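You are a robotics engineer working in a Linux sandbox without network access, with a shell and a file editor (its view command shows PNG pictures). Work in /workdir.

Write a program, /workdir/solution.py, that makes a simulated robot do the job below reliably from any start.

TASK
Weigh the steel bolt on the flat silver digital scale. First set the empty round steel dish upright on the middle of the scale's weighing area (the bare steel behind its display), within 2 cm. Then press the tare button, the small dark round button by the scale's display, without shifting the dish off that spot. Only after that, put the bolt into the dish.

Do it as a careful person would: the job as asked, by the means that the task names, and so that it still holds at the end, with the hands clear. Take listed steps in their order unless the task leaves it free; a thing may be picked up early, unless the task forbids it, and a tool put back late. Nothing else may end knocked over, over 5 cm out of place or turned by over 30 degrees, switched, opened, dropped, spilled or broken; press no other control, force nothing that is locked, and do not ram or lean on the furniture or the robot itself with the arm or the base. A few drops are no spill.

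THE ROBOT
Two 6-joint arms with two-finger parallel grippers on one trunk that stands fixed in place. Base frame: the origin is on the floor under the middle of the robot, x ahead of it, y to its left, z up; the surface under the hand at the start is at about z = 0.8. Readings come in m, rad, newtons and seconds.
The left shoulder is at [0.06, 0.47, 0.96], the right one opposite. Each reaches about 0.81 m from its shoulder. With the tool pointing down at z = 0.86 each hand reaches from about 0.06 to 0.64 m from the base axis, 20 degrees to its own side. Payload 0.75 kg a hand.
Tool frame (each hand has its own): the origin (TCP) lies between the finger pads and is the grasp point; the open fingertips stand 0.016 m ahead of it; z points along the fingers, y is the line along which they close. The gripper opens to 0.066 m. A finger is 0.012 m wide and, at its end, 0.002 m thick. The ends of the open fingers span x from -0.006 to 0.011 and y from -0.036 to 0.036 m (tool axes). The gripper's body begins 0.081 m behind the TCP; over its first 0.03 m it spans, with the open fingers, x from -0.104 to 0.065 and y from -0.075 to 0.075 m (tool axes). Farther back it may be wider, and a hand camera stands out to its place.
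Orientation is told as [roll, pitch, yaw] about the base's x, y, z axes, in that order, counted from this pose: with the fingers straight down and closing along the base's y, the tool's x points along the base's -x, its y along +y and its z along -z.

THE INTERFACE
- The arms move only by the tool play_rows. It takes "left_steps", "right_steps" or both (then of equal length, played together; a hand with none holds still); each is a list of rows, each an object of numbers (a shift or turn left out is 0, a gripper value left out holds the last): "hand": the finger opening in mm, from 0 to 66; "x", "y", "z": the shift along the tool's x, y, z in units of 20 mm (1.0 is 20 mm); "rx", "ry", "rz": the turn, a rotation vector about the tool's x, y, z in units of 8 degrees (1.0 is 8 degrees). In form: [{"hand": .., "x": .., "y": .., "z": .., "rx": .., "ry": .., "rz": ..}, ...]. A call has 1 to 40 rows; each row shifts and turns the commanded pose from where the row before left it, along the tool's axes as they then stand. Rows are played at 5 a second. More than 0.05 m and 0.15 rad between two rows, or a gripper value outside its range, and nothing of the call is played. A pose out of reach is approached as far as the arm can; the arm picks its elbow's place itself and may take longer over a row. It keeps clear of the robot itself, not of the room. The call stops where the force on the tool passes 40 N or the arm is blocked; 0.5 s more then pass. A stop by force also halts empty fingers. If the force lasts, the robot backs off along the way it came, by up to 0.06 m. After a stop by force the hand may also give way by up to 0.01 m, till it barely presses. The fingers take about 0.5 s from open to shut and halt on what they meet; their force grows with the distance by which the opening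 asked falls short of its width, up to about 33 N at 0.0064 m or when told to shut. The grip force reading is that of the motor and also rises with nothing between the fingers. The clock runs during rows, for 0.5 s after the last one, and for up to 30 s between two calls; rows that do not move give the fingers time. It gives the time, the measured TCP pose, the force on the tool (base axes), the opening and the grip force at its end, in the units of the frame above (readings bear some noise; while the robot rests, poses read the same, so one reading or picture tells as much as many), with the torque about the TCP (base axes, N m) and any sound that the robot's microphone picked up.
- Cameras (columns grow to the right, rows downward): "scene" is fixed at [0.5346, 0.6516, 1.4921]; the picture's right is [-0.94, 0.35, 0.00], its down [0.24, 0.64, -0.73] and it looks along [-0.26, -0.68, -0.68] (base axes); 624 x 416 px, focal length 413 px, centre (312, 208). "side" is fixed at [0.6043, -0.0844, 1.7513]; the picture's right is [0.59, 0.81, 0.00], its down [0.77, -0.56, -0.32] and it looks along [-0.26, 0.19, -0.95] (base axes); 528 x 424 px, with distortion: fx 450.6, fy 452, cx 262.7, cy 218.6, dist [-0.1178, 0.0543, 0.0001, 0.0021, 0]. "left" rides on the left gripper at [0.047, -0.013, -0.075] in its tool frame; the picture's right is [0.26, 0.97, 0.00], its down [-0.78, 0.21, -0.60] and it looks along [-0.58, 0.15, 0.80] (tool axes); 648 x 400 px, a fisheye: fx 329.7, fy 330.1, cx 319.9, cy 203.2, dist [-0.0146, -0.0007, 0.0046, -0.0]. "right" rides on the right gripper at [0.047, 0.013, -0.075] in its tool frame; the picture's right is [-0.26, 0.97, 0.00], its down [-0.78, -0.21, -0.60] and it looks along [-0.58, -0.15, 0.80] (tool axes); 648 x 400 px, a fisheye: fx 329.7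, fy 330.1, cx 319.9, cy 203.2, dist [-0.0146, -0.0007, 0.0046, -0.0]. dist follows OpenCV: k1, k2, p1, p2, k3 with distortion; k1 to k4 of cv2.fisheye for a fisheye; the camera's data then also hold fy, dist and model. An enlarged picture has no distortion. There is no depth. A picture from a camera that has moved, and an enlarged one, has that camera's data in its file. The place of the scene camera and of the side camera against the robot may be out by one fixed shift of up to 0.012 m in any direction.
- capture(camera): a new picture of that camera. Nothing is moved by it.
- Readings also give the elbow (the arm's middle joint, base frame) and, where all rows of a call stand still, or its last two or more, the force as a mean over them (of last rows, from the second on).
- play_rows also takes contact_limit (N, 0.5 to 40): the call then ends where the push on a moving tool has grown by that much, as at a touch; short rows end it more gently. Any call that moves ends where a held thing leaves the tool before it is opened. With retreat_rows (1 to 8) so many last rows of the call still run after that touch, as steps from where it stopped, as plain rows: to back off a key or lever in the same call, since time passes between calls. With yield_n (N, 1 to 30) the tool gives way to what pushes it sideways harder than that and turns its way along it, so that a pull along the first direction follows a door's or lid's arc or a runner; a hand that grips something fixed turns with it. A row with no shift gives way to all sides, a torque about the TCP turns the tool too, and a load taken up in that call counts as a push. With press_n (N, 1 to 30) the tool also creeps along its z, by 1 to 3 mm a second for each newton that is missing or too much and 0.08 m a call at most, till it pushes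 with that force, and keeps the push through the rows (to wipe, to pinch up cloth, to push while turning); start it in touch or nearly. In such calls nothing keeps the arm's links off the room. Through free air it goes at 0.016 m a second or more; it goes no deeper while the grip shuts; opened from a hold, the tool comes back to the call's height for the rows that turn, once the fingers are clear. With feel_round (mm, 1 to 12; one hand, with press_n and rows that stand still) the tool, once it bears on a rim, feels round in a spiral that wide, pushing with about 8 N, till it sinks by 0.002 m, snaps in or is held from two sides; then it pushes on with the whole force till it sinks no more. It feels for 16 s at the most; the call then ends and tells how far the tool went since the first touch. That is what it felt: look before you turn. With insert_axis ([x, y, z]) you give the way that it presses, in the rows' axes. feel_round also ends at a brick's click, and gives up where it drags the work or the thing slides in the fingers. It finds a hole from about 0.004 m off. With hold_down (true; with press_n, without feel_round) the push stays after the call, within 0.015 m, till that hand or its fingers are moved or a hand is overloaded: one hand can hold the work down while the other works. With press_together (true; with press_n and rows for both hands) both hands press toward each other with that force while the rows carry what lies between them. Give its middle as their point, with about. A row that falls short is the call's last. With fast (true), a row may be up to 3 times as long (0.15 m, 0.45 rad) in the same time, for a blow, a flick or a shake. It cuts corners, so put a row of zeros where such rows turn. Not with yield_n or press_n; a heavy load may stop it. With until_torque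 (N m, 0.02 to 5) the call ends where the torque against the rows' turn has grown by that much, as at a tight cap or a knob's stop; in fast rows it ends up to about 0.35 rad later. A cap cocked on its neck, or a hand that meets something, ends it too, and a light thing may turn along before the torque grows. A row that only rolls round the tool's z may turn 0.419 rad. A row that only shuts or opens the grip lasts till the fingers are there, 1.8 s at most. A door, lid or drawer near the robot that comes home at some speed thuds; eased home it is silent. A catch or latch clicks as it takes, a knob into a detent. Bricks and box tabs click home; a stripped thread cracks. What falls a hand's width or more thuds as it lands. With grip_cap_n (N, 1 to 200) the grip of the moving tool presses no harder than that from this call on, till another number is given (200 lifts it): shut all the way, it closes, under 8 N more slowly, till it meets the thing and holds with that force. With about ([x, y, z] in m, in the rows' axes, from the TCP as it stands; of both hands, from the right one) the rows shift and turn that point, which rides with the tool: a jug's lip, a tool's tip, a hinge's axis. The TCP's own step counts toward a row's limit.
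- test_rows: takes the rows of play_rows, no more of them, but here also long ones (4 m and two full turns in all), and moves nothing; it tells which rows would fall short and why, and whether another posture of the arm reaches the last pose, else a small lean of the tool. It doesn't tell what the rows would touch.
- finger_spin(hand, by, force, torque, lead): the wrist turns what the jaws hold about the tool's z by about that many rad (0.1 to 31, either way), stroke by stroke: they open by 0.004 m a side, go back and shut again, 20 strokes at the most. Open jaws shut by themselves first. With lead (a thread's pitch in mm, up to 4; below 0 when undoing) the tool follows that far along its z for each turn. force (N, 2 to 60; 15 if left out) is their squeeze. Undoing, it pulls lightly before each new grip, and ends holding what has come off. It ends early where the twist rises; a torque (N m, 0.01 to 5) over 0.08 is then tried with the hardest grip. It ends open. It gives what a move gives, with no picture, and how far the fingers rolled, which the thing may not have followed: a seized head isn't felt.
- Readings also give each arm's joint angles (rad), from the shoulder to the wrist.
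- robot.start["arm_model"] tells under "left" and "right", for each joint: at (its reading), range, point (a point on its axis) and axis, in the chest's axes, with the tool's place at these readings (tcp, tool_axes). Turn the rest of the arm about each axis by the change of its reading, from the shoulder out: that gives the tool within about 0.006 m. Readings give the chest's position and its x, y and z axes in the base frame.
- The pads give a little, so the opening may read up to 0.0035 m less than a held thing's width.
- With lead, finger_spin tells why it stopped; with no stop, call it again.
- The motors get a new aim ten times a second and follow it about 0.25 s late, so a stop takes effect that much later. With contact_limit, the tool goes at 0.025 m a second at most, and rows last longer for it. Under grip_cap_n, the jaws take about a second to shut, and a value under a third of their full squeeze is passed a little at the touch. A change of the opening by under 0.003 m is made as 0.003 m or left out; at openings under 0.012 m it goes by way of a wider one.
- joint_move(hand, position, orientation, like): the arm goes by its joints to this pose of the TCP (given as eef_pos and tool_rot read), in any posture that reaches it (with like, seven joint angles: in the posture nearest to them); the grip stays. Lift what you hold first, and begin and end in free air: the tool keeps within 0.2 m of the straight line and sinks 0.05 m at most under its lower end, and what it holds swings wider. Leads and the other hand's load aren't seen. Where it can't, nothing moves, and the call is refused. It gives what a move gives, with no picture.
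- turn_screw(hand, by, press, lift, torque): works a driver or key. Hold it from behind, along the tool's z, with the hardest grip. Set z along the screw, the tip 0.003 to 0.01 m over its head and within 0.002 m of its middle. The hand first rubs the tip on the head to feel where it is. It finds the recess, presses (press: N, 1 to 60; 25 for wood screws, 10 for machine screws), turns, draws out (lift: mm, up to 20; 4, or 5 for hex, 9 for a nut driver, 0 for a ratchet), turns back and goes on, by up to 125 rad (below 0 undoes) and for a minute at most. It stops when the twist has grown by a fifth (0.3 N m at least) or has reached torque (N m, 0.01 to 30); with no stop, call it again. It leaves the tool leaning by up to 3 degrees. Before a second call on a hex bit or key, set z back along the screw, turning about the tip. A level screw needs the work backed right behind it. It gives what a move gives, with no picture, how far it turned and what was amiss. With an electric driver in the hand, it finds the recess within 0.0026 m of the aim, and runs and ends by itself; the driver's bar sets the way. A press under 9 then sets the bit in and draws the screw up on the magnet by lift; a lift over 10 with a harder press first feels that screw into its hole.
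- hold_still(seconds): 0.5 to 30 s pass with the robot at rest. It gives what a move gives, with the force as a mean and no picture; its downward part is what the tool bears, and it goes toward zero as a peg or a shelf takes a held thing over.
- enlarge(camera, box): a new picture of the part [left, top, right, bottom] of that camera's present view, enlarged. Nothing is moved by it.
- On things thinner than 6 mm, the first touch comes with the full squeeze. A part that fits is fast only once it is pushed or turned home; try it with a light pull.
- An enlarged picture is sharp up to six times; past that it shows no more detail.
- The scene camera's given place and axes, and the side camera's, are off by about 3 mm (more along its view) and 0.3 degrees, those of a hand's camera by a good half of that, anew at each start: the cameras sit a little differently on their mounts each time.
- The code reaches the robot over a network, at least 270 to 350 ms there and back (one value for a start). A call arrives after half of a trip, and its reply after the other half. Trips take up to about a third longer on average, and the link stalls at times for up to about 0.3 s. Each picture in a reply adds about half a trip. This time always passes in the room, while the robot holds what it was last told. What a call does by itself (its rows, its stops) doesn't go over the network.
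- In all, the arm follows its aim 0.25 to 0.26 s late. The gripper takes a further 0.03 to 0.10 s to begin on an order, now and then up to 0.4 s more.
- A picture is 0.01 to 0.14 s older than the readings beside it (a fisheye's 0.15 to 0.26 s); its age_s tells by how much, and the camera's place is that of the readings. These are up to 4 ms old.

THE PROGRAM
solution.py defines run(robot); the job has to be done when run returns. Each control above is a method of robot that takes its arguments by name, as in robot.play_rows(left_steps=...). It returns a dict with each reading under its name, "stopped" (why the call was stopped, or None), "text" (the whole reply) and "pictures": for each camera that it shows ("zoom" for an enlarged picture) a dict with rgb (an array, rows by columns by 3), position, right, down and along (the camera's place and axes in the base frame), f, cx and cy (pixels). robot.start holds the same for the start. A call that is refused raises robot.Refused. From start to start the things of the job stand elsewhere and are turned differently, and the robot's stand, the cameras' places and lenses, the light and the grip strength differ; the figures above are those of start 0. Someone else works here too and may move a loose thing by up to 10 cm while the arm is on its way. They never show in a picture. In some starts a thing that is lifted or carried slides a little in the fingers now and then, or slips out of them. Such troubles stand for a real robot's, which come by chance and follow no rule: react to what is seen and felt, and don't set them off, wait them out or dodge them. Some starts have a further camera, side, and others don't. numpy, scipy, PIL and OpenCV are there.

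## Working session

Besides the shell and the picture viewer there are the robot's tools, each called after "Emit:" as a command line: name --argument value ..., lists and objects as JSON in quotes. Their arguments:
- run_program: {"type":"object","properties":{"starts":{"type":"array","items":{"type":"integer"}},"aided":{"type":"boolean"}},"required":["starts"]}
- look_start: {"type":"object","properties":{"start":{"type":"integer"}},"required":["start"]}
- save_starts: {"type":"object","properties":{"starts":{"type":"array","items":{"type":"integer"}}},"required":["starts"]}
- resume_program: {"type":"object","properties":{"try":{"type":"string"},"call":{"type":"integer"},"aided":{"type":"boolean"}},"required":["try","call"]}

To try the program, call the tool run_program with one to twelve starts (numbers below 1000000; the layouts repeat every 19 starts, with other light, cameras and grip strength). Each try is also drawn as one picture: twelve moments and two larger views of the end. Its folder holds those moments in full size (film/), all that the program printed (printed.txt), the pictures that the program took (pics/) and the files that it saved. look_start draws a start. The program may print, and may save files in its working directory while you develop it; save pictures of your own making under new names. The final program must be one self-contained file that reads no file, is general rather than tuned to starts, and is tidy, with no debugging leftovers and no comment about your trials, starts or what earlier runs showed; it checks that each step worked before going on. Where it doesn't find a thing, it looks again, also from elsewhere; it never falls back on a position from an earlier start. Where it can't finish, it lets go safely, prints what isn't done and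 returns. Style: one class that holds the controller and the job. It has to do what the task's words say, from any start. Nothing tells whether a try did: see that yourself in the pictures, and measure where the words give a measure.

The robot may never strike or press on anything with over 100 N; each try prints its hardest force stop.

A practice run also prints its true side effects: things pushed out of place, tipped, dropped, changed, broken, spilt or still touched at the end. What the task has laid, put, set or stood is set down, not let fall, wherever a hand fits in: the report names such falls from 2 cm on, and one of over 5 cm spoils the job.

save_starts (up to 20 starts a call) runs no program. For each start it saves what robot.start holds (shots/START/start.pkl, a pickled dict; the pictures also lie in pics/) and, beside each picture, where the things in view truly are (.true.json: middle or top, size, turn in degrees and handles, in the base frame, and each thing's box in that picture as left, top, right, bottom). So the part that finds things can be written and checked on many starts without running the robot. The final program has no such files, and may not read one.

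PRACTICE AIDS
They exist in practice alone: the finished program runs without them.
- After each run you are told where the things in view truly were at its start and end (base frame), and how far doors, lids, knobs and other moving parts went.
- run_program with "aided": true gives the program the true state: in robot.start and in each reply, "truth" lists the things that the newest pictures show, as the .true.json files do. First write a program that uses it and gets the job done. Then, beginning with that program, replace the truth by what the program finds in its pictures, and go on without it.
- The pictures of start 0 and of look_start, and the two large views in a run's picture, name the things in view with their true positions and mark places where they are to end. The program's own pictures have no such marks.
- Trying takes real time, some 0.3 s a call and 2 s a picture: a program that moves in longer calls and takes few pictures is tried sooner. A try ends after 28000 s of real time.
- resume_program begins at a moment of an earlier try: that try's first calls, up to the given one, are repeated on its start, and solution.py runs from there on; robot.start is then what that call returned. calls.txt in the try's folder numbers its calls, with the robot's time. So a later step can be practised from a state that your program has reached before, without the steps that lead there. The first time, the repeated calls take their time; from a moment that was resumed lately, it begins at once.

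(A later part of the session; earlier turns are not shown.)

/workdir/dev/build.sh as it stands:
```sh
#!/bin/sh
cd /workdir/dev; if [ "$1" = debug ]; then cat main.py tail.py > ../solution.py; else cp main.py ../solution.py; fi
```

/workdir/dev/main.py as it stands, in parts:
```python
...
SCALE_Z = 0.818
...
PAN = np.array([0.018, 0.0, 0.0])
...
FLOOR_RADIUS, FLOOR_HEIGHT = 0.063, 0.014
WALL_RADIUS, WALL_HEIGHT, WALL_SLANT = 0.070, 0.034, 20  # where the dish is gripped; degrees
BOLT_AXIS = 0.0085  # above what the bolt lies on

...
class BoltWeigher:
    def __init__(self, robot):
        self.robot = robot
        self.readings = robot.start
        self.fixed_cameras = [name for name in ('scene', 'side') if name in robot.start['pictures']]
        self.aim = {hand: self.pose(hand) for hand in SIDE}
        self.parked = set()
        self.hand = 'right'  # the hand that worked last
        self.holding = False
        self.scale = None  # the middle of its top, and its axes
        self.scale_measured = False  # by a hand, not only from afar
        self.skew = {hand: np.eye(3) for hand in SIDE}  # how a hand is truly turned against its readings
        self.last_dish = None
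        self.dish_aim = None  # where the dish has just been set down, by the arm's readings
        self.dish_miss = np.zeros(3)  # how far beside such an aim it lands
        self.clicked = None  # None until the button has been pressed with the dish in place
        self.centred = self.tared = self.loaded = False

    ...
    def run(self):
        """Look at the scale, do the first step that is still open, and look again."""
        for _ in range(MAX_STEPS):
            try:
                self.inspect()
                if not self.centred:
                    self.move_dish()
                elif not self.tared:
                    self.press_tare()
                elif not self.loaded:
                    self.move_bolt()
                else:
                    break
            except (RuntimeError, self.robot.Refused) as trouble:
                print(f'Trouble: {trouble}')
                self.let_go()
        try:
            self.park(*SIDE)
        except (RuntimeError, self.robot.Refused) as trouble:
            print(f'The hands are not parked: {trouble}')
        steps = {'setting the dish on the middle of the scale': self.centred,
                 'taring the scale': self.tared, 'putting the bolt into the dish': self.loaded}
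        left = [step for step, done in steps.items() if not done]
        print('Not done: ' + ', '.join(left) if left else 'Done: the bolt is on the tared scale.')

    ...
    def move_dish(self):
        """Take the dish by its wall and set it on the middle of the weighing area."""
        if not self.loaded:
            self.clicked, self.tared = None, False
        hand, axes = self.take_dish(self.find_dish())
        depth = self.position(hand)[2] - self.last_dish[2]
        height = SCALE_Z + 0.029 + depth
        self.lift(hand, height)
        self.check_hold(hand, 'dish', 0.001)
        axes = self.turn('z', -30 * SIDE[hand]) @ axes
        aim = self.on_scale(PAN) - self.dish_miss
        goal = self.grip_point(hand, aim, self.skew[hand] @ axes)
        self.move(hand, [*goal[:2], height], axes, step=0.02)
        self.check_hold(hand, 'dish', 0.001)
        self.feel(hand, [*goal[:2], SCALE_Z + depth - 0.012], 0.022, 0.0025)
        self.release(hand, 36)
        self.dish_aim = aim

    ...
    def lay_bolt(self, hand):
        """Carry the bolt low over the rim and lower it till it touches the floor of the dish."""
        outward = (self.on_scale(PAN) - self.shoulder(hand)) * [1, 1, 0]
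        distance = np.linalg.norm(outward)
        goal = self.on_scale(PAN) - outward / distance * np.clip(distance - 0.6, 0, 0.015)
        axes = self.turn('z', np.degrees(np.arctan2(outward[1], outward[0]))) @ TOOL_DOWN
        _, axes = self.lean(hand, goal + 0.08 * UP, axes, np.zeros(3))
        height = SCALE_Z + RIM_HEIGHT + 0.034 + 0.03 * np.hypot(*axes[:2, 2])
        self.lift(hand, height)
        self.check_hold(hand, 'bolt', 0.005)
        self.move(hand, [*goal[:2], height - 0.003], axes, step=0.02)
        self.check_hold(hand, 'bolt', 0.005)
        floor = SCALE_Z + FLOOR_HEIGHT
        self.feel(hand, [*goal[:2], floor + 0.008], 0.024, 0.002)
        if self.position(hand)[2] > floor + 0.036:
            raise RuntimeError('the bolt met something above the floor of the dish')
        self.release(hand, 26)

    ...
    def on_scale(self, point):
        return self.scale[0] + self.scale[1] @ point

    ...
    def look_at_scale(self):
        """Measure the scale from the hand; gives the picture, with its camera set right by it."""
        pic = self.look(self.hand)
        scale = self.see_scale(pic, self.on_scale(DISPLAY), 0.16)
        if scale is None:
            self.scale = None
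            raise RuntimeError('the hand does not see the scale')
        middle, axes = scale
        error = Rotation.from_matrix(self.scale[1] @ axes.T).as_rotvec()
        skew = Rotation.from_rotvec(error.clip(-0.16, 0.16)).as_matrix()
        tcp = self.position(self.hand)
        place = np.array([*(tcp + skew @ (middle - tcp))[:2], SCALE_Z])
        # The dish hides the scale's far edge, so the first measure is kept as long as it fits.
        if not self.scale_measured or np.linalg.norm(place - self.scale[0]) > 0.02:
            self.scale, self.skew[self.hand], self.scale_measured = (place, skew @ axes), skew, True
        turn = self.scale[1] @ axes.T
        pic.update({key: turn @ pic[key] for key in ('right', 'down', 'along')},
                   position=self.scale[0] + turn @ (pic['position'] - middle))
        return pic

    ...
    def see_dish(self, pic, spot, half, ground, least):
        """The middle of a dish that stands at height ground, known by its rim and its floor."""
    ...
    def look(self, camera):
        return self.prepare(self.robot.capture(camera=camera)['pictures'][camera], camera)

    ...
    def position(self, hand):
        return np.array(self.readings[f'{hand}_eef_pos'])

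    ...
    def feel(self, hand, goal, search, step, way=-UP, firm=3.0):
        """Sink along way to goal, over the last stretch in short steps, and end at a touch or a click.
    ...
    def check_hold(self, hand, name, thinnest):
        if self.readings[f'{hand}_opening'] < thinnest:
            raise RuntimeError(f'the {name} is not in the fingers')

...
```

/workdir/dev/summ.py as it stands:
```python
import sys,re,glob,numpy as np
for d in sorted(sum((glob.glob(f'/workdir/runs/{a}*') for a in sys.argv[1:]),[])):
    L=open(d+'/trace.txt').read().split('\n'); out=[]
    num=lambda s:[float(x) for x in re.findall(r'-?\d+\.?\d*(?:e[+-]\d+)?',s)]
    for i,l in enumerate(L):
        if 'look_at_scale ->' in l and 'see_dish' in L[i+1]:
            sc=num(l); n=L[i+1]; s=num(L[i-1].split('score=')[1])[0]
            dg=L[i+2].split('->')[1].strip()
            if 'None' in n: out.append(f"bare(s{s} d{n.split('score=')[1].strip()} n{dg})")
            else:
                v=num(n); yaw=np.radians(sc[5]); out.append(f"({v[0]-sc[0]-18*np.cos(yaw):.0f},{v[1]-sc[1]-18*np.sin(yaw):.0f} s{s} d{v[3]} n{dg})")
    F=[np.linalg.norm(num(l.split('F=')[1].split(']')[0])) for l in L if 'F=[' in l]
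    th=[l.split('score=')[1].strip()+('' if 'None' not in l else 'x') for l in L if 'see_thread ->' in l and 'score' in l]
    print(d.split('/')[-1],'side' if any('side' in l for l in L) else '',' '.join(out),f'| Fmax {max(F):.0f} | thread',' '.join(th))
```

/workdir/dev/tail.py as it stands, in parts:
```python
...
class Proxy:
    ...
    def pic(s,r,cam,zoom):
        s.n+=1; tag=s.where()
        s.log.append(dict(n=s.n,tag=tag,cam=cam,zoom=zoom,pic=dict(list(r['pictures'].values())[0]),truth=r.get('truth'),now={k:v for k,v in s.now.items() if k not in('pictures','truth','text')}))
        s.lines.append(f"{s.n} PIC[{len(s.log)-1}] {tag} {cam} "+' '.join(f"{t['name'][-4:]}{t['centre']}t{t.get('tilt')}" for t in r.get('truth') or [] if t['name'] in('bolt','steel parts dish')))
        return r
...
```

Emit:
run_program --starts '[41,48,52,53,55,46]'

```text
start 41: the program ran to its end; ended at 205 s after 120 calls; force stops 0; side effects: none; picture: runs/008_start41/film.png
truly, at the start (base frame, m): steel parts dish middle [0.332, -0.245, 0.821], turned 106.0 degrees; parts scale pan top [0.321, 0.05, 0.818], turned -90.0 degrees; parts scale tare button middle [0.217, -0.005, 0.819], slid to -0.0 (shut 0.0, open 0.002); bolt middle [0.341, 0.21, 0.809], turned -64.0 degrees; screw dish top [0.332, -0.245, 0.814], turned 106.0 degrees; parts scale middle [0.303, 0.05, 0.809], turned -90.0 degrees; valve housing middle [0.478, 0.172, 0.819], turned -89.0 degrees; dust plug middle [0.551, 0.059, 0.835], turned -92.0 degrees; part tray middle [0.515, 0.0, 0.808], turned -92.0 degrees; valve housing middle [0.553, 0.046, 0.819], turned -92.0 degrees; nut middle [0.243, 0.24, 0.804], turned -90.0 degrees; dust plug middle [0.548, -0.035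, 0.835], turned -92.0 degrees; valve housing middle [0.55, 0.174, 0.819], turned -89.0 degrees; valve housing middle [0.476, 0.266, 0.819], turned -89.0 degrees; part tray middle [0.513, 0.22, 0.808], turned -89.0 degrees; valve housing middle [0.549, -0.048, 0.819], turned -92.0 degrees
truly, at the end (base frame, m): steel parts dish middle [0.327, 0.052, 0.839], turned -150.0 degrees; parts scale pan top [0.321, 0.05, 0.818], turned -90.0 degrees; parts scale tare button middle [0.217, -0.005, 0.819], slid to -0.0 (shut 0.0, open 0.002); bolt middle [0.314, 0.044, 0.841], turned -63.0 degrees; screw dish top [0.327, 0.052, 0.832], turned -150.0 degrees; nut middle [0.243, 0.24, 0.804], turned -90.0 degrees; code reader middle [0.527, -0.299, 0.883], turned -160.0 degrees; valve housing middle [0.476, 0.266, 0.819], turned -89.0 degrees; cell lamp switch middle [0.545, 0.382, 0.867], turned to 90.0 degrees (shut 0.0, open 90.0); start button middle [0.545, 0.432, 0.862], slid to -0.0 (shut 0.0, open 0.004); reset button middle [0.545, 0.478, 0.862], slid to -0.0 (shut 0.0, open 0.004); shuttle switch middle [0.545, 0.532, 0.867], turned to 0.0 degrees (shut 0.0, open 90.0); valve housing middle [0.478, 0.172, 0.819], turned -89.0 degrees; route card middle [0.54, -0.47, 0.801], turned -87.0 degrees; part tray middle [0.513, 0.22, 0.808], turned -89.0 degrees; valve housing middle [0.548, 0.268, 0.819], turned -89.0 degrees
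truly, parts that move: parts scale tare button slides from 0 (shut) to 2 (open) mm: -0 at the start, -0 to 2 on the way, -0 at the end; cell lamp switch turns from 0 (shut) to 90 (open) degrees: 90 at the start, 90 to 90 on the way, 90 at the end; start button slides from 0 (shut) to 4 (open) mm: -0 at the start, -0 to -0 on the way, -0 at the end; reset button slides from 0 (shut) to 4 (open) mm: -0 at the start, -0 to -0 on the way, -0 at the end; shuttle switch turns from 0 (shut) to 90 (open) degrees: 0 at the start, 0 to 0 on the way, 0 at the end; tools drawer slides from 0 (shut) to 400 (open) mm: 0 at the start, 0 to 0 on the way, 0 at the end
Done: the bolt is on the tared scale.

start 48: the program ran to its end; ended at 202 s after 118 calls; force stops 0; side effects: none; picture: runs/008_start48/film.png
truly, at the start (base frame, m): steel parts dish middle [0.364, -0.262, 0.821], turned -48.0 degrees; parts scale pan top [0.434, 0.0, 0.818], turned -90.0 degrees; parts scale tare button middle [0.33, -0.055, 0.819], slid to -0.0 (shut 0.0, open 0.002); bolt middle [0.422, 0.146, 0.809], turned -69.0 degrees; screw dish top [0.364, -0.262, 0.814], turned -48.0 degrees; parts scale middle [0.416, 0.0, 0.809], turned -90.0 degrees; nut middle [0.356, 0.19, 0.804], turned -90.0 degrees; valve housing middle [0.591, 0.122, 0.819], turned -89.0 degrees; valve housing middle [0.589, 0.216, 0.819], turned -89.0 degrees; part tray middle [0.628, -0.05, 0.808], turned -92.0 degrees; dust plug middle [0.664, 0.009, 0.835], turned -92.0 degrees; part tray middle [0.626, 0.17, 0.808], turned -89.0 degrees; cell lamp switch middle [0.545, 0.332, 0.867], turned to 90.0 degrees (shut 0.0, open 90.0); valve housing middle [0.663, 0.124, 0.819], turned -89.0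 degrees; valve housing middle [0.666, -0.004, 0.819], turned -92.0 degrees; dust plug middle [0.661, -0.085, 0.835], turned -92.0 degrees
truly, at the end (base frame, m): steel parts dish middle [0.443, 0.004, 0.839], turned 45.0 degrees; parts scale pan top [0.434, 0.0, 0.818], turned -90.0 degrees; parts scale tare button middle [0.33, -0.055, 0.819], slid to -0.0 (shut 0.0, open 0.002); bolt middle [0.42, 0.001, 0.841], turned -55.0 degrees; screw dish top [0.443, 0.004, 0.832], turned 45.0 degrees; nut middle [0.356, 0.19, 0.804], turned -90.0 degrees; start button middle [0.545, 0.382, 0.862], slid to -0.0 (shut 0.0, open 0.004); cell lamp switch middle [0.545, 0.332, 0.867], turned to 90.0 degrees (shut 0.0, open 90.0); reset button middle [0.545, 0.428, 0.862], slid to -0.0 (shut 0.0, open 0.004); shuttle switch middle [0.545, 0.482, 0.867], turned to 0.0 degrees (shut 0.0, open 90.0); bench emergency stop middle [0.553, 0.545, 0.899], slid to 0.0 (shut 0.0, open 0.007); route card middle [0.54, -0.52, 0.801], turned -87.0 degrees; code reader middle [0.64, -0.349, 0.883], turned -160.0 degrees
truly, parts that move: parts scale tare button slides from 0 (shut) to 2 (open) mm: -0 at the start, -0 to 2 on the way, -0 at the end; cell lamp switch turns from 0 (shut) to 90 (open) degrees: 90 at the start, 90 to 90 on the way, 90 at the end; start button slides from 0 (shut) to 4 (open) mm: -0 at the start, -0 to -0 on the way, -0 at the end; reset button slides from 0 (shut) to 4 (open) mm: -0 at the start, -0 to -0 on the way, -0 at the end; shuttle switch turns from 0 (shut) to 90 (open) degrees: 0 at the start, 0 to 0 on the way, 0 at the end; bench emergency stop slides from 0 (shut) to 7 (open) mm: 0 at the start, 0 to 0 on the way, 0 at the end; tools drawer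 slides from 0 (shut) to 400 (open) mm: 0 at the start, 0 to 0 on the way, 0 at the end
Done: the bolt is on the tared scale.

start 52: the program ran to its end; ended at 161 s after 93 calls; force stops 0; side effects: none; picture: runs/008_start52/film.png
truly, at the start (base frame, m): steel parts dish middle [0.417, -0.214, 0.821], turned 1.0 degrees; parts scale pan top [0.414, 0.1, 0.818], turned -90.0 degrees; parts scale tare button middle [0.31, 0.045, 0.819], slid to -0.0 (shut 0.0, open 0.002); bolt middle [0.468, 0.36, 0.809], turned 133.0 degrees; screw dish top [0.417, -0.214, 0.814], turned 1.0 degrees; parts scale middle [0.396, 0.1, 0.809], turned -90.0 degrees; nut middle [0.336, 0.29, 0.804], turned -90.0 degrees; code reader middle [0.62, -0.249, 0.883], turned -160.0 degrees; sponge middle [0.606, -0.14, 0.816]; valve housing middle [0.571, 0.222, 0.819], turned -89.0 degrees; valve housing middle [0.569, 0.316, 0.819], turned -89.0 degrees; cell lamp switch middle [0.545, 0.432, 0.867], turned to 90.0 degrees (shut 0.0, open 90.0); route card middle [0.54, -0.42, 0.801], turned -87.0 degrees; part tray middle [0.606, 0.27, 0.808], turned -89.0 degrees; dust plug middle [0.641, 0.015, 0.835], turned -92.0 degrees; valve housing middle [0.642, 0.002, 0.819], turned -92.0 degrees
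truly, at the end (base frame, m): steel parts dish middle [0.417, 0.107, 0.839], turned 24.0 degrees; parts scale pan top [0.414, 0.1, 0.818], turned -90.0 degrees; parts scale tare button middle [0.31, 0.045, 0.819], slid to -0.0 (shut 0.0, open 0.002); bolt middle [0.411, 0.097, 0.841], turned 138.0 degrees; screw dish top [0.417, 0.107, 0.832], turned 24.0 degrees; nut middle [0.336, 0.29, 0.804], turned -90.0 degrees; cell lamp switch middle [0.545, 0.432, 0.867], turned to 90.0 degrees (shut 0.0, open 90.0); start button middle [0.545, 0.482, 0.862], slid to -0.0 (shut 0.0, open 0.004); reset button middle [0.545, 0.528, 0.862], slid to -0.0 (shut 0.0, open 0.004); route card middle [0.54, -0.42, 0.801], turned -87.0 degrees; parts scale middle [0.396, 0.1, 0.809], turned -90.0 degrees; valve housing middle [0.569, 0.316, 0.819], turned -89.0 degrees; shuttle switch middle [0.545, 0.582, 0.867], turned to 0.0 degrees (shut 0.0, open 90.0); code reader middle [0.62, -0.249, 0.883], turned -160.0 degrees; valve housing middle [0.571, 0.222, 0.819], turned -89.0 degrees; tools drawer middle [0.383, -0.449, 0.647], slid to 0.0 (shut 0.0, open 0.4)
truly, parts that move: parts scale tare button slides from 0 (shut) to 2 (open) mm: -0 at the start, -0 to 1.3 on the way, -0 at the end; cell lamp switch turns from 0 (shut) to 90 (open) degrees: 90 at the start, 90 to 90 on the way, 90 at the end; start button slides from 0 (shut) to 4 (open) mm: -0 at the start, -0 to -0 on the way, -0 at the end; reset button slides from 0 (shut) to 4 (open) mm: -0 at the start, -0 to -0 on the way, -0 at the end; shuttle switch turns from 0 (shut) to 90 (open) degrees: 0 at the start, 0 to 0 on the way, 0 at the end; tools drawer slides from 0 (shut) to 400 (open) mm: 0 at the start, 0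 to 0 on the way, 0 at the end; bench emergency stop slides from 0 (shut) to 7 (open) mm: 0 at the start, 0 to 0 on the way, 0 at the end
Done: the bolt is on the tared scale.

start 53: the program ran to its end; ended at 196 s after 115 calls; force stops 0; side effects: none; picture: runs/008_start53/film.png
truly, at the start (base frame, m): steel parts dish middle [0.308, -0.182, 0.821], turned -97.0 degrees; parts scale pan top [0.332, 0.0, 0.818], turned -90.0 degrees; parts scale tare button middle [0.228, -0.055, 0.819], slid to -0.0 (shut 0.0, open 0.002); bolt middle [0.389, 0.212, 0.809], turned -136.0 degrees; screw dish top [0.308, -0.182, 0.814], turned -97.0 degrees; parts scale middle [0.314, 0.0, 0.809], turned -90.0 degrees; nut middle [0.254, 0.19, 0.804], turned -90.0 degrees; valve housing middle [0.489, 0.122, 0.819], turned -89.0 degrees; code reader middle [0.538, -0.349, 0.883], turned -160.0 degrees; valve housing middle [0.487, 0.216, 0.819], turned -89.0 degrees; sponge middle [0.524, -0.24, 0.816]; part tray middle [0.524, 0.17, 0.808], turned -89.0 degrees; dust plug middle [0.562, 0.009, 0.835], turned -92.0 degrees; dust plug middle [0.559, -0.085, 0.835], turned -92.0 degrees; valve housing middle [0.561, 0.124, 0.819], turned -89.0 degrees; part tray middle [0.526, -0.05, 0.808], turned -92.0 degrees
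truly, at the end (base frame, m): steel parts dish middle [0.345, -0.002, 0.839], turned -26.0 degrees; parts scale pan top [0.332, 0.0, 0.818], turned -90.0 degrees; parts scale tare button middle [0.228, -0.055, 0.819], slid to -0.0 (shut 0.0, open 0.002); bolt middle [0.325, -0.028, 0.841], turned 117.0 degrees; screw dish top [0.345, -0.002, 0.832], turned -26.0 degrees; nut middle [0.254, 0.19, 0.804], turned -90.0 degrees; code reader middle [0.538, -0.349, 0.883], turned -160.0 degrees; start button middle [0.545, 0.382, 0.862], slid to -0.0 (shut 0.0, open 0.004); cell lamp switch middle [0.545, 0.332, 0.867], turned to 90.0 degrees (shut 0.0, open 90.0); reset button middle [0.545, 0.428, 0.862], slid to -0.0 (shut 0.0, open 0.004); shuttle switch middle [0.545, 0.482, 0.867], turned to 0.0 degrees (shut 0.0, open 90.0); valve housing middle [0.487, 0.216, 0.819], turned -89.0 degrees; sponge middle [0.524, -0.24, 0.816]; route card middle [0.54, -0.52, 0.801], turned -87.0 degrees; valve housing middle [0.559, 0.218, 0.819], turned -89.0 degrees; valve housing middle [0.489, 0.122, 0.819], turned -89.0 degrees
truly, parts that move: parts scale tare button slides from 0 (shut) to 2 (open) mm: -0 at the start, -0 to 1.3 on the way, -0 at the end; start button slides from 0 (shut) to 4 (open) mm: -0 at the start, -0 to -0 on the way, -0 at the end; cell lamp switch turns from 0 (shut) to 90 (open) degrees: 90 at the start, 90 to 90 on the way, 90 at the end; reset button slides from 0 (shut) to 4 (open) mm: -0 at the start, -0 to -0 on the way, -0 at the end; shuttle switch turns from 0 (shut) to 90 (open) degrees: 0 at the start, 0 to 0 on the way, 0 at the end; bench emergency stop slides from 0 (shut) to 7 (open) mm: 0 at the start, 0 to 0 on the way, 0 at the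 end
Done: the bolt is on the tared scale.

start 55: the program ran to its end; ended at 148 s after 85 calls; force stops 0; side effects: none; picture: runs/008_start55/film.png
truly, at the start (base frame, m): steel parts dish middle [0.44, -0.19, 0.821], turned -140.0 degrees; parts scale pan top [0.488, 0.05, 0.818], turned -90.0 degrees; parts scale tare button middle [0.384, -0.005, 0.819], slid to -0.0 (shut 0.0, open 0.002); bolt middle [0.527, 0.301, 0.809], turned 150.0 degrees; screw dish top [0.44, -0.19, 0.814], turned -140.0 degrees; nut middle [0.41, 0.24, 0.804], turned -90.0 degrees; parts scale middle [0.47, 0.05, 0.809], turned -90.0 degrees; valve housing middle [0.645, 0.172, 0.819], turned -89.0 degrees; cell lamp switch middle [0.595, 0.382, 0.867], turned to 90.0 degrees (shut 0.0, open 90.0); valve housing middle [0.643, 0.266, 0.819], turned -88.0 degrees; part tray middle [0.68, 0.22, 0.808], turned -88.0 degrees; code reader middle [0.694, -0.299, 0.883], turned -160.0 degrees; start button middle [0.595, 0.432, 0.862], slid to -0.0 (shut 0.0, open 0.004); sponge middle [0.68, -0.19, 0.816]; part tray middle [0.682, 0.0, 0.808], turned -92.0 degrees; dust plug middle [0.718, 0.059, 0.835], turned -92.0 degrees
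truly, at the end (base frame, m): steel parts dish middle [0.482, 0.05, 0.839], turned -103.0 degrees; parts scale pan top [0.488, 0.05, 0.818], turned -90.0 degrees; parts scale tare button middle [0.384, -0.005, 0.819], slid to -0.0 (shut 0.0, open 0.002); bolt middle [0.485, 0.03, 0.841], turned 130.0 degrees; screw dish top [0.482, 0.05, 0.832], turned -103.0 degrees; nut middle [0.41, 0.24, 0.804], turned -90.0 degrees; cell lamp switch middle [0.595, 0.382, 0.867], turned to 90.0 degrees (shut 0.0, open 90.0); start button middle [0.595, 0.432, 0.862], slid to -0.0 (shut 0.0, open 0.004); reset button middle [0.595, 0.478, 0.862], slid to -0.0 (shut 0.0, open 0.004); shuttle switch middle [0.595, 0.532, 0.867], turned to 0.0 degrees (shut 0.0, open 90.0); route card middle [0.59, -0.47, 0.801], turned -87.0 degrees; bench emergency stop middle [0.603, 0.595, 0.899], slid to 0.0 (shut 0.0, open 0.007)
truly, parts that move: parts scale tare button slides from 0 (shut) to 2 (open) mm: -0 at the start, -0 to 2 on the way, -0 at the end; cell lamp switch turns from 0 (shut) to 90 (open) degrees: 90 at the start, 90 to 90 on the way, 90 at the end; start button slides from 0 (shut) to 4 (open) mm: -0 at the start, -0 to -0 on the way, -0 at the end; reset button slides from 0 (shut) to 4 (open) mm: -0 at the start, -0 to -0 on the way, -0 at the end; shuttle switch turns from 0 (shut) to 90 (open) degrees: 0 at the start, 0 to 0 on the way, 0 at the end; bench emergency stop slides from 0 (shut) to 7 (open) mm: 0 at the start, 0 to 0 on the way, 0 at the end; tools drawer slides from 0 (shut) to 400 (open) mm: 0 at the start, 0 to 0 on the way, 0 at the end; spares drawer slides from 0 (shut) to 400 (open) mm: 0 at the start, 0 to 0 on the way, 0 at the end
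Done: the bolt is on the tared scale.

start 46: the program ran to its end; ended at 205 s after 118 calls; force stops 0; side effects: none; picture: runs/008_start46/film.png
truly, at the start (base frame, m): steel parts dish middle [0.41, -0.177, 0.821], turned 47.0 degrees; parts scale pan top [0.427, 0.1, 0.818], turned -90.0 degrees; parts scale tare button middle [0.323, 0.045, 0.819], slid to -0.0 (shut 0.0, open 0.002); bolt middle [0.335, 0.335, 0.809], turned -26.0 degrees; screw dish top [0.41, -0.177, 0.814], turned 47.0 degrees; parts scale middle [0.409, 0.1, 0.809], turned -90.0 degrees; nut middle [0.349, 0.29, 0.804], turned -90.0 degrees; valve housing middle [0.584, 0.222, 0.819], turned -89.0 degrees; sponge middle [0.619, -0.14, 0.816]; code reader middle [0.633, -0.249, 0.883], turned -160.0 degrees
truly, at the end (base frame, m): steel parts dish middle [0.427, 0.095, 0.839], turned 77.0 degrees; parts scale pan top [0.427, 0.1, 0.818], turned -90.0 degrees; parts scale tare button middle [0.323, 0.045, 0.819], slid to -0.0 (shut 0.0, open 0.002); bolt middle [0.422, 0.094, 0.84], turned -45.0 degrees; screw dish top [0.427, 0.095, 0.832], turned 77.0 degrees; nut middle [0.349, 0.29, 0.804], turned -90.0 degrees; cell lamp switch middle [0.545, 0.432, 0.867], turned to 90.0 degrees (shut 0.0, open 90.0); start button middle [0.545, 0.482, 0.862], slid to -0.0 (shut 0.0, open 0.004); reset button middle [0.545, 0.528, 0.862], slid to -0.0 (shut 0.0, open 0.004); route card middle [0.54, -0.42, 0.801], turned -87.0 degrees; shuttle switch middle [0.545, 0.582, 0.867], turned to 0.0 degrees (shut 0.0, open 90.0); parts scale middle [0.409, 0.1, 0.809], turned -90.0 degrees; valve housing middle [0.582, 0.316, 0.819], turned -88.0 degrees; bench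 emergency stop middle [0.553, 0.645, 0.899], slid to 0.0 (shut 0.0, open 0.007); tools drawer middle [0.384, -0.449, 0.647], slid to 0.0 (shut 0.0, open 0.4); code reader middle [0.633, -0.249, 0.883], turned -160.0 degrees
truly, parts that move: parts scale tare button slides from 0 (shut) to 2 (open) mm: -0 at the start, -0 to 2 on the way, -0 at the end; cell lamp switch turns from 0 (shut) to 90 (open) degrees: 90 at the start, 90 to 90 on the way, 90 at the end; start button slides from 0 (shut) to 4 (open) mm: -0 at the start, -0 to -0 on the way, -0 at the end; reset button slides from 0 (shut) to 4 (open) mm: -0 at the start, -0 to -0 on the way, -0 at the end; shuttle switch turns from 0 (shut) to 90 (open) degrees: 0 at the start, 0 to 0 on the way, 0 at the end; bench emergency stop slides from 0 (shut) to 7 (open) mm: 0 at the start, 0 to 0 on the way, 0 at the end; tools drawer slides from 0 (shut) to 400 (open) mm: 0 at the start, 0 to 0 on the way, 0 at the end; spares drawer slides from 0 (shut) to 400 (open) mm: 0 at the start, 0 to 0 on the way, 0 at the end
Trouble: stopped in row 8 (left hand): the held thing left the tool; the commanded pose is now the measured one
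Done: the bolt is on the tared scale.
```

```bash
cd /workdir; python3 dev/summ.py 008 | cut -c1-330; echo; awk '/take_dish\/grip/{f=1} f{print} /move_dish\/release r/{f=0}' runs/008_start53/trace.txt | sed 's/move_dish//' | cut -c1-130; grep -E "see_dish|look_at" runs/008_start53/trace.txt
```

```text
008_start41  bare(s1.46 d0.32 n1) (-21,-9 s1.37 d1.0 n3) (2,3 s1.34 d0.82 n3) (2,2 s1.27 d0.82 n1) (4,1 s1.31 d1.08 n2) | Fmax 27 | thread 0.71 0.67 0.60 0.74
008_start46  bare(s1.21 d0.34 n1) (-3,-6 s1.23 d1.04 n3) (-4,-6 s1.22 d0.98 n1) (-1,-5 s1.36 d1.07 n1) (-1,-5 s1.33 d1.04 n2) | Fmax 28 | thread 0.67 0.66 0.57 0.29x 0.27x 0.17x 0.68 0.67 0.60 0.74
008_start48  bare(s1.35 d0.37 n1) (-20,-14 s1.4 d1.09 n3) (4,3 s1.42 d0.86 n3) (4,3 s1.35 d0.9 n1) (8,4 s1.26 d1.21 n2) | Fmax 27 | thread 0.71 0.65 0.60 0.77
008_start52  bare(s1.08 d0.37 n1) (4,5 s1.18 d0.92 n3) (1,4 s1.03 d0.87 n1) (2,8 s1.2 d1.22 n2) | Fmax 31 | thread 0.80 0.76 0.70 0.75
008_start53  bare(s1.29 d0.38 n1) (-18,-11 s1.32 d1.08 n3) (10,-1 s1.28 d0.93 n3) (11,-1 s1.25 d1.0 n1) (10,-3 s1.27 d1.19 n2) | Fmax 27 | thread 0.67 0.72 0.68 0.77
008_start55  bare(s1.15 d0.30 n1) (-9,-1 s1.17 d0.99 n3) (-9,0 s1.16 d0.9 n1) (-9,-1 s1.38 d0.97 n2) | Fmax 28 | thread 0.79 0.76 0.71 0.76

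19 t=34 /take_dish/grip/set_opening r p=[ 269.3 -248.5  833.9] F=[-1.1, -1.9, 4.1] op=0.003 
20 t=36 /lift r p=[ 262.8 -254.4  885.7] F=[1.0, 0.8, -14.8] op=0.003  lag=[-3.3 -4.  -9.2]
21 t=39  r p=[322.2 -91.6 879.7] F=[-8.3, -10.5, -1.5] op=0.003  lag=[-0.7 -4.8 -1.2]
    feel goal [322.9 -86.8 839.9]
22 t=41 /feel/feel r p=[324.6 -87.2 858.3] F=[2.4, 2.0, 3.1] op=0.003  lag=[ 1.7 -0.4  2.4]
23 t=42 /feel/feel r p=[323.4 -87.3 855.9] F=[2.7, 2.2, 4.4] op=0.003  lag=[ 2.2 -1.   2.5]
24 t=44 /feel/feel r p=[323.9 -86.8 855.4] F=[1.1, 1.2, 6.2] op=0.003  lag=[ 2.7 -0.5  4.5]
25 t=45 /feel/feel r p=[324.7 -86.3 854.1] F=[0.7, -2.2, 7.0] op=0.003  lag=[3.5 0.  5.7]
26 t=47 /feel/feel r p=[324.8 -86.3 853.4] F=[3.4, 1.3, 8.0] op=0.003  lag=[3.6 0.  7.5]
27 t=48 /feel/feel r p=[326.  -85.4 852.5] F=[0.7, -1.0, 10.1] op=0.003  lag=[4.8 0.9 9.1]
28 t=50 /feel/feel r p=[325.8 -85.6 852.4] F=[1.6, -0.9, 1.2] op=0.003  lag=[4.6 0.7 2.9]
29 t=52 /release/set_opening r p=[325.5 -85.2 852.6] F=[-3.4, -2.2, -1.6] op=0.036 
30 t=54 /release r p=[ 318.8 -116.   917.4] F=[1.6, 1.6, -8.6] op=0.036  lag=[ -2.4  -0.6 -12. ]
46 t=81 /take_dish/grip/set_opening r p=[275.2 -82.7 850.9] F=[-4.6, -4.3, 5.9] op=0.0024 
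47 t=83 /lift r p=[272.5 -88.7 877.2] F=[-0.5, 0.1, -13.2] op=0.0024  lag=[ -2.   -5.4 -16.7]
48 t=85  r p=[339.  -77.8 878.7] F=[-7.3, -8.3, -1.8] op=0.0024  lag=[-2.3 -2.  -1.2]
    feel goal [341.3 -75.8 838.9]
49 t=87 /feel/feel r p=[341.6 -75.1 857.7] F=[0.9, 2.7, 3.0] op=0.0024  lag=[0.3 0.7 2.8]
50 t=89 /feel/feel r p=[340.9 -75.7 855. ] F=[0.9, 1.8, 3.3] op=0.0024  lag=[-0.   0.8  2.6]
51 t=90 /feel/feel r p=[341.4 -75.4 853.9] F=[0.5, 1.7, 5.6] op=0.0024  lag=[0.5 1.1 4. ]
52 t=92 /feel/feel r p=[341.6 -75.5 853.5] F=[2.1, 0.5, 9.3] op=0.0024  lag=[0.7 1.  6.1]
53 t=93 /feel/feel r p=[341.6 -75.4 853.5] F=[-1.3, -3.4, 4.5] op=0.0024  lag=[0.7 1.1 3. ]
54 t=95 /release/set_opening r p=[341.3 -74.8 853.6] F=[3.7, 4.3, 2.3] op=0.0365 
55 t=98 /release r p=[ 340.3 -105.4  918.6] F=[4.0, 4.3, -6.4] op=0.0365  lag=[ -0.6   0.2 -11.8]
5 PIC[1] inspect/look_at_scale/capture right 
    look_at_scale ->  ([307.4 -16.9 818. ], rot[ 0.  -0.   0.2]) skew rot[-3.   1.3 -1.6]
    see_dish -> None score=0.38 
    see_dish -> [ 299.3 -183.6  800. ] score=1.25 
    see_dish -> [ 303.4 -187.5  800. ] score=1.15 
    see_dish -> [ 304.2 -188.8  800. ] score=0.57 
32 PIC[5] inspect/look_at_scale/capture right 
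    look_at_scale ->  ([307.4 -16.9 818. ], rot[ 0.  -0.   0.2]) skew rot[-3.   1.3 -1.6]
    see_dish -> [307.1 -27.7 818. ] score=1.08 
    see_dish -> [299.4 -23.8 800. ] score=1.42 
    see_dish -> [310.3 -20.  818. ] score=1.05 
    see_dish -> [312.3 -20.9 818. ] score=0.59 
57 PIC[9] inspect/look_at_scale/capture right 
    look_at_scale ->  ([307.4 -16.9 818. ], rot[ 0.  -0.   0.2]) skew rot[-3.   1.3 -1.6]
    see_dish -> [335.1 -18.  818. ] score=0.93 
72 PIC[11] inspect/look_at_scale/capture right 
    look_at_scale ->  ([307.4 -16.9 818. ], rot[ 0.  -0.   0.2]) skew rot[-3.   1.3 -1.6]
    see_dish -> [336.3 -18.1 818. ] score=1.00 
113 PIC[19] inspect/look_at_scale/capture left 
    look_at_scale ->  ([312.1   4.2 818. ], rot[ 0.  -0.   0.2]) skew rot[-2.5 -0.1  0.4]
    see_dish -> [339.7   0.9 818. ] score=1.19 
```

View /workdir/runs/008_start53/film.png

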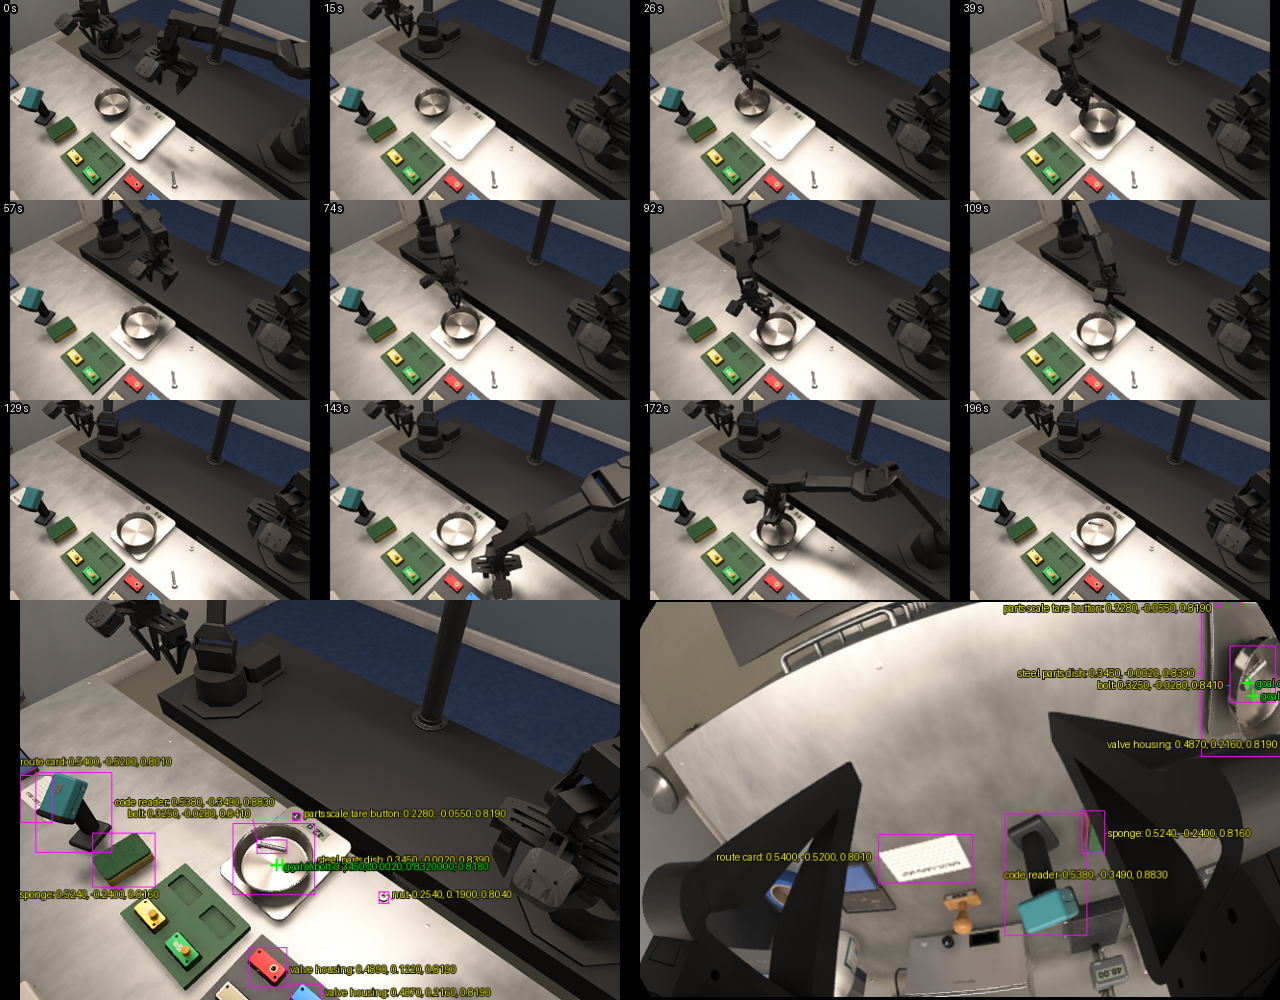

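```bash
cd /workdir/dev; cp main.py main_v2.py; python3 - <<'EOF'
s=open('main.py').read()
def rep(a,b):
    global s
    assert s.count(a)==1,(s.count(a),a)
    s=s.replace(a,b)
rep("""        self.scale_measured = False  # by a hand, not only from afar
""","""        self.scale_camera = None  # the camera that found the scale
        self.camera_error = None  # by how much that camera places things beside the hand's measure
""")
rep("""                self.scale_measured = False
""","""                self.scale_camera, self.camera_error = pic['camera'], None
""")
rep("""        if not self.scale_measured or np.linalg.norm(place - self.scale[0]) > 0.02:
            self.scale, self.skew[self.hand], self.scale_measured = (place, skew @ axes), skew, True
""","""        first = self.camera_error is None
        if first:
            self.camera_error = self.scale[0] - place
        if first or np.linalg.norm(place - self.scale[0]) > 0.03:
            self.scale, self.skew[self.hand] = (place, skew @ axes), skew
""")
rep("""        self.check_hold(hand, 'dish', 0.001)
        self.feel(hand, [*goal[:2], SCALE_Z + depth - 0.012], 0.022, 0.0025)
""","""        if self.scale_camera in self.fixed_cameras:
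            ground = self.position(hand)[2] - depth - DROOP
            dish = self.see_dish(self.look(self.scale_camera), aim + self.camera_error, 0.04, ground, 0.7)
            if dish is not None:
                goal = self.position(hand) + aim + self.camera_error - dish
        self.check_hold(hand, 'dish', 0.001)
        self.feel(hand, [*goal[:2], SCALE_Z + depth - 0.012], 0.026, 0.0025)
""")
rep("""BOLT_AXIS = 0.0085""","""DROOP = 0.002  # of the middle of a dish that is carried by its wall
BOLT_AXIS = 0.0085""")
rep("""        self.check_hold(hand, 'bolt', 0.005)
        floor = SCALE_Z + FLOOR_HEIGHT
""","""        dish = self.see_dish(self.look(hand), self.on_scale(PAN), 0.04, SCALE_Z, 0.3)
        if dish is not None:
            goal += np.clip(dish - self.on_scale(PAN), -0.03, 0.03)
        self.check_hold(hand, 'bolt', 0.005)
        floor = SCALE_Z + FLOOR_HEIGHT
""")
open('main.py','w').write(s)
EOF
./build.sh debug
```

```text
(no output)
```

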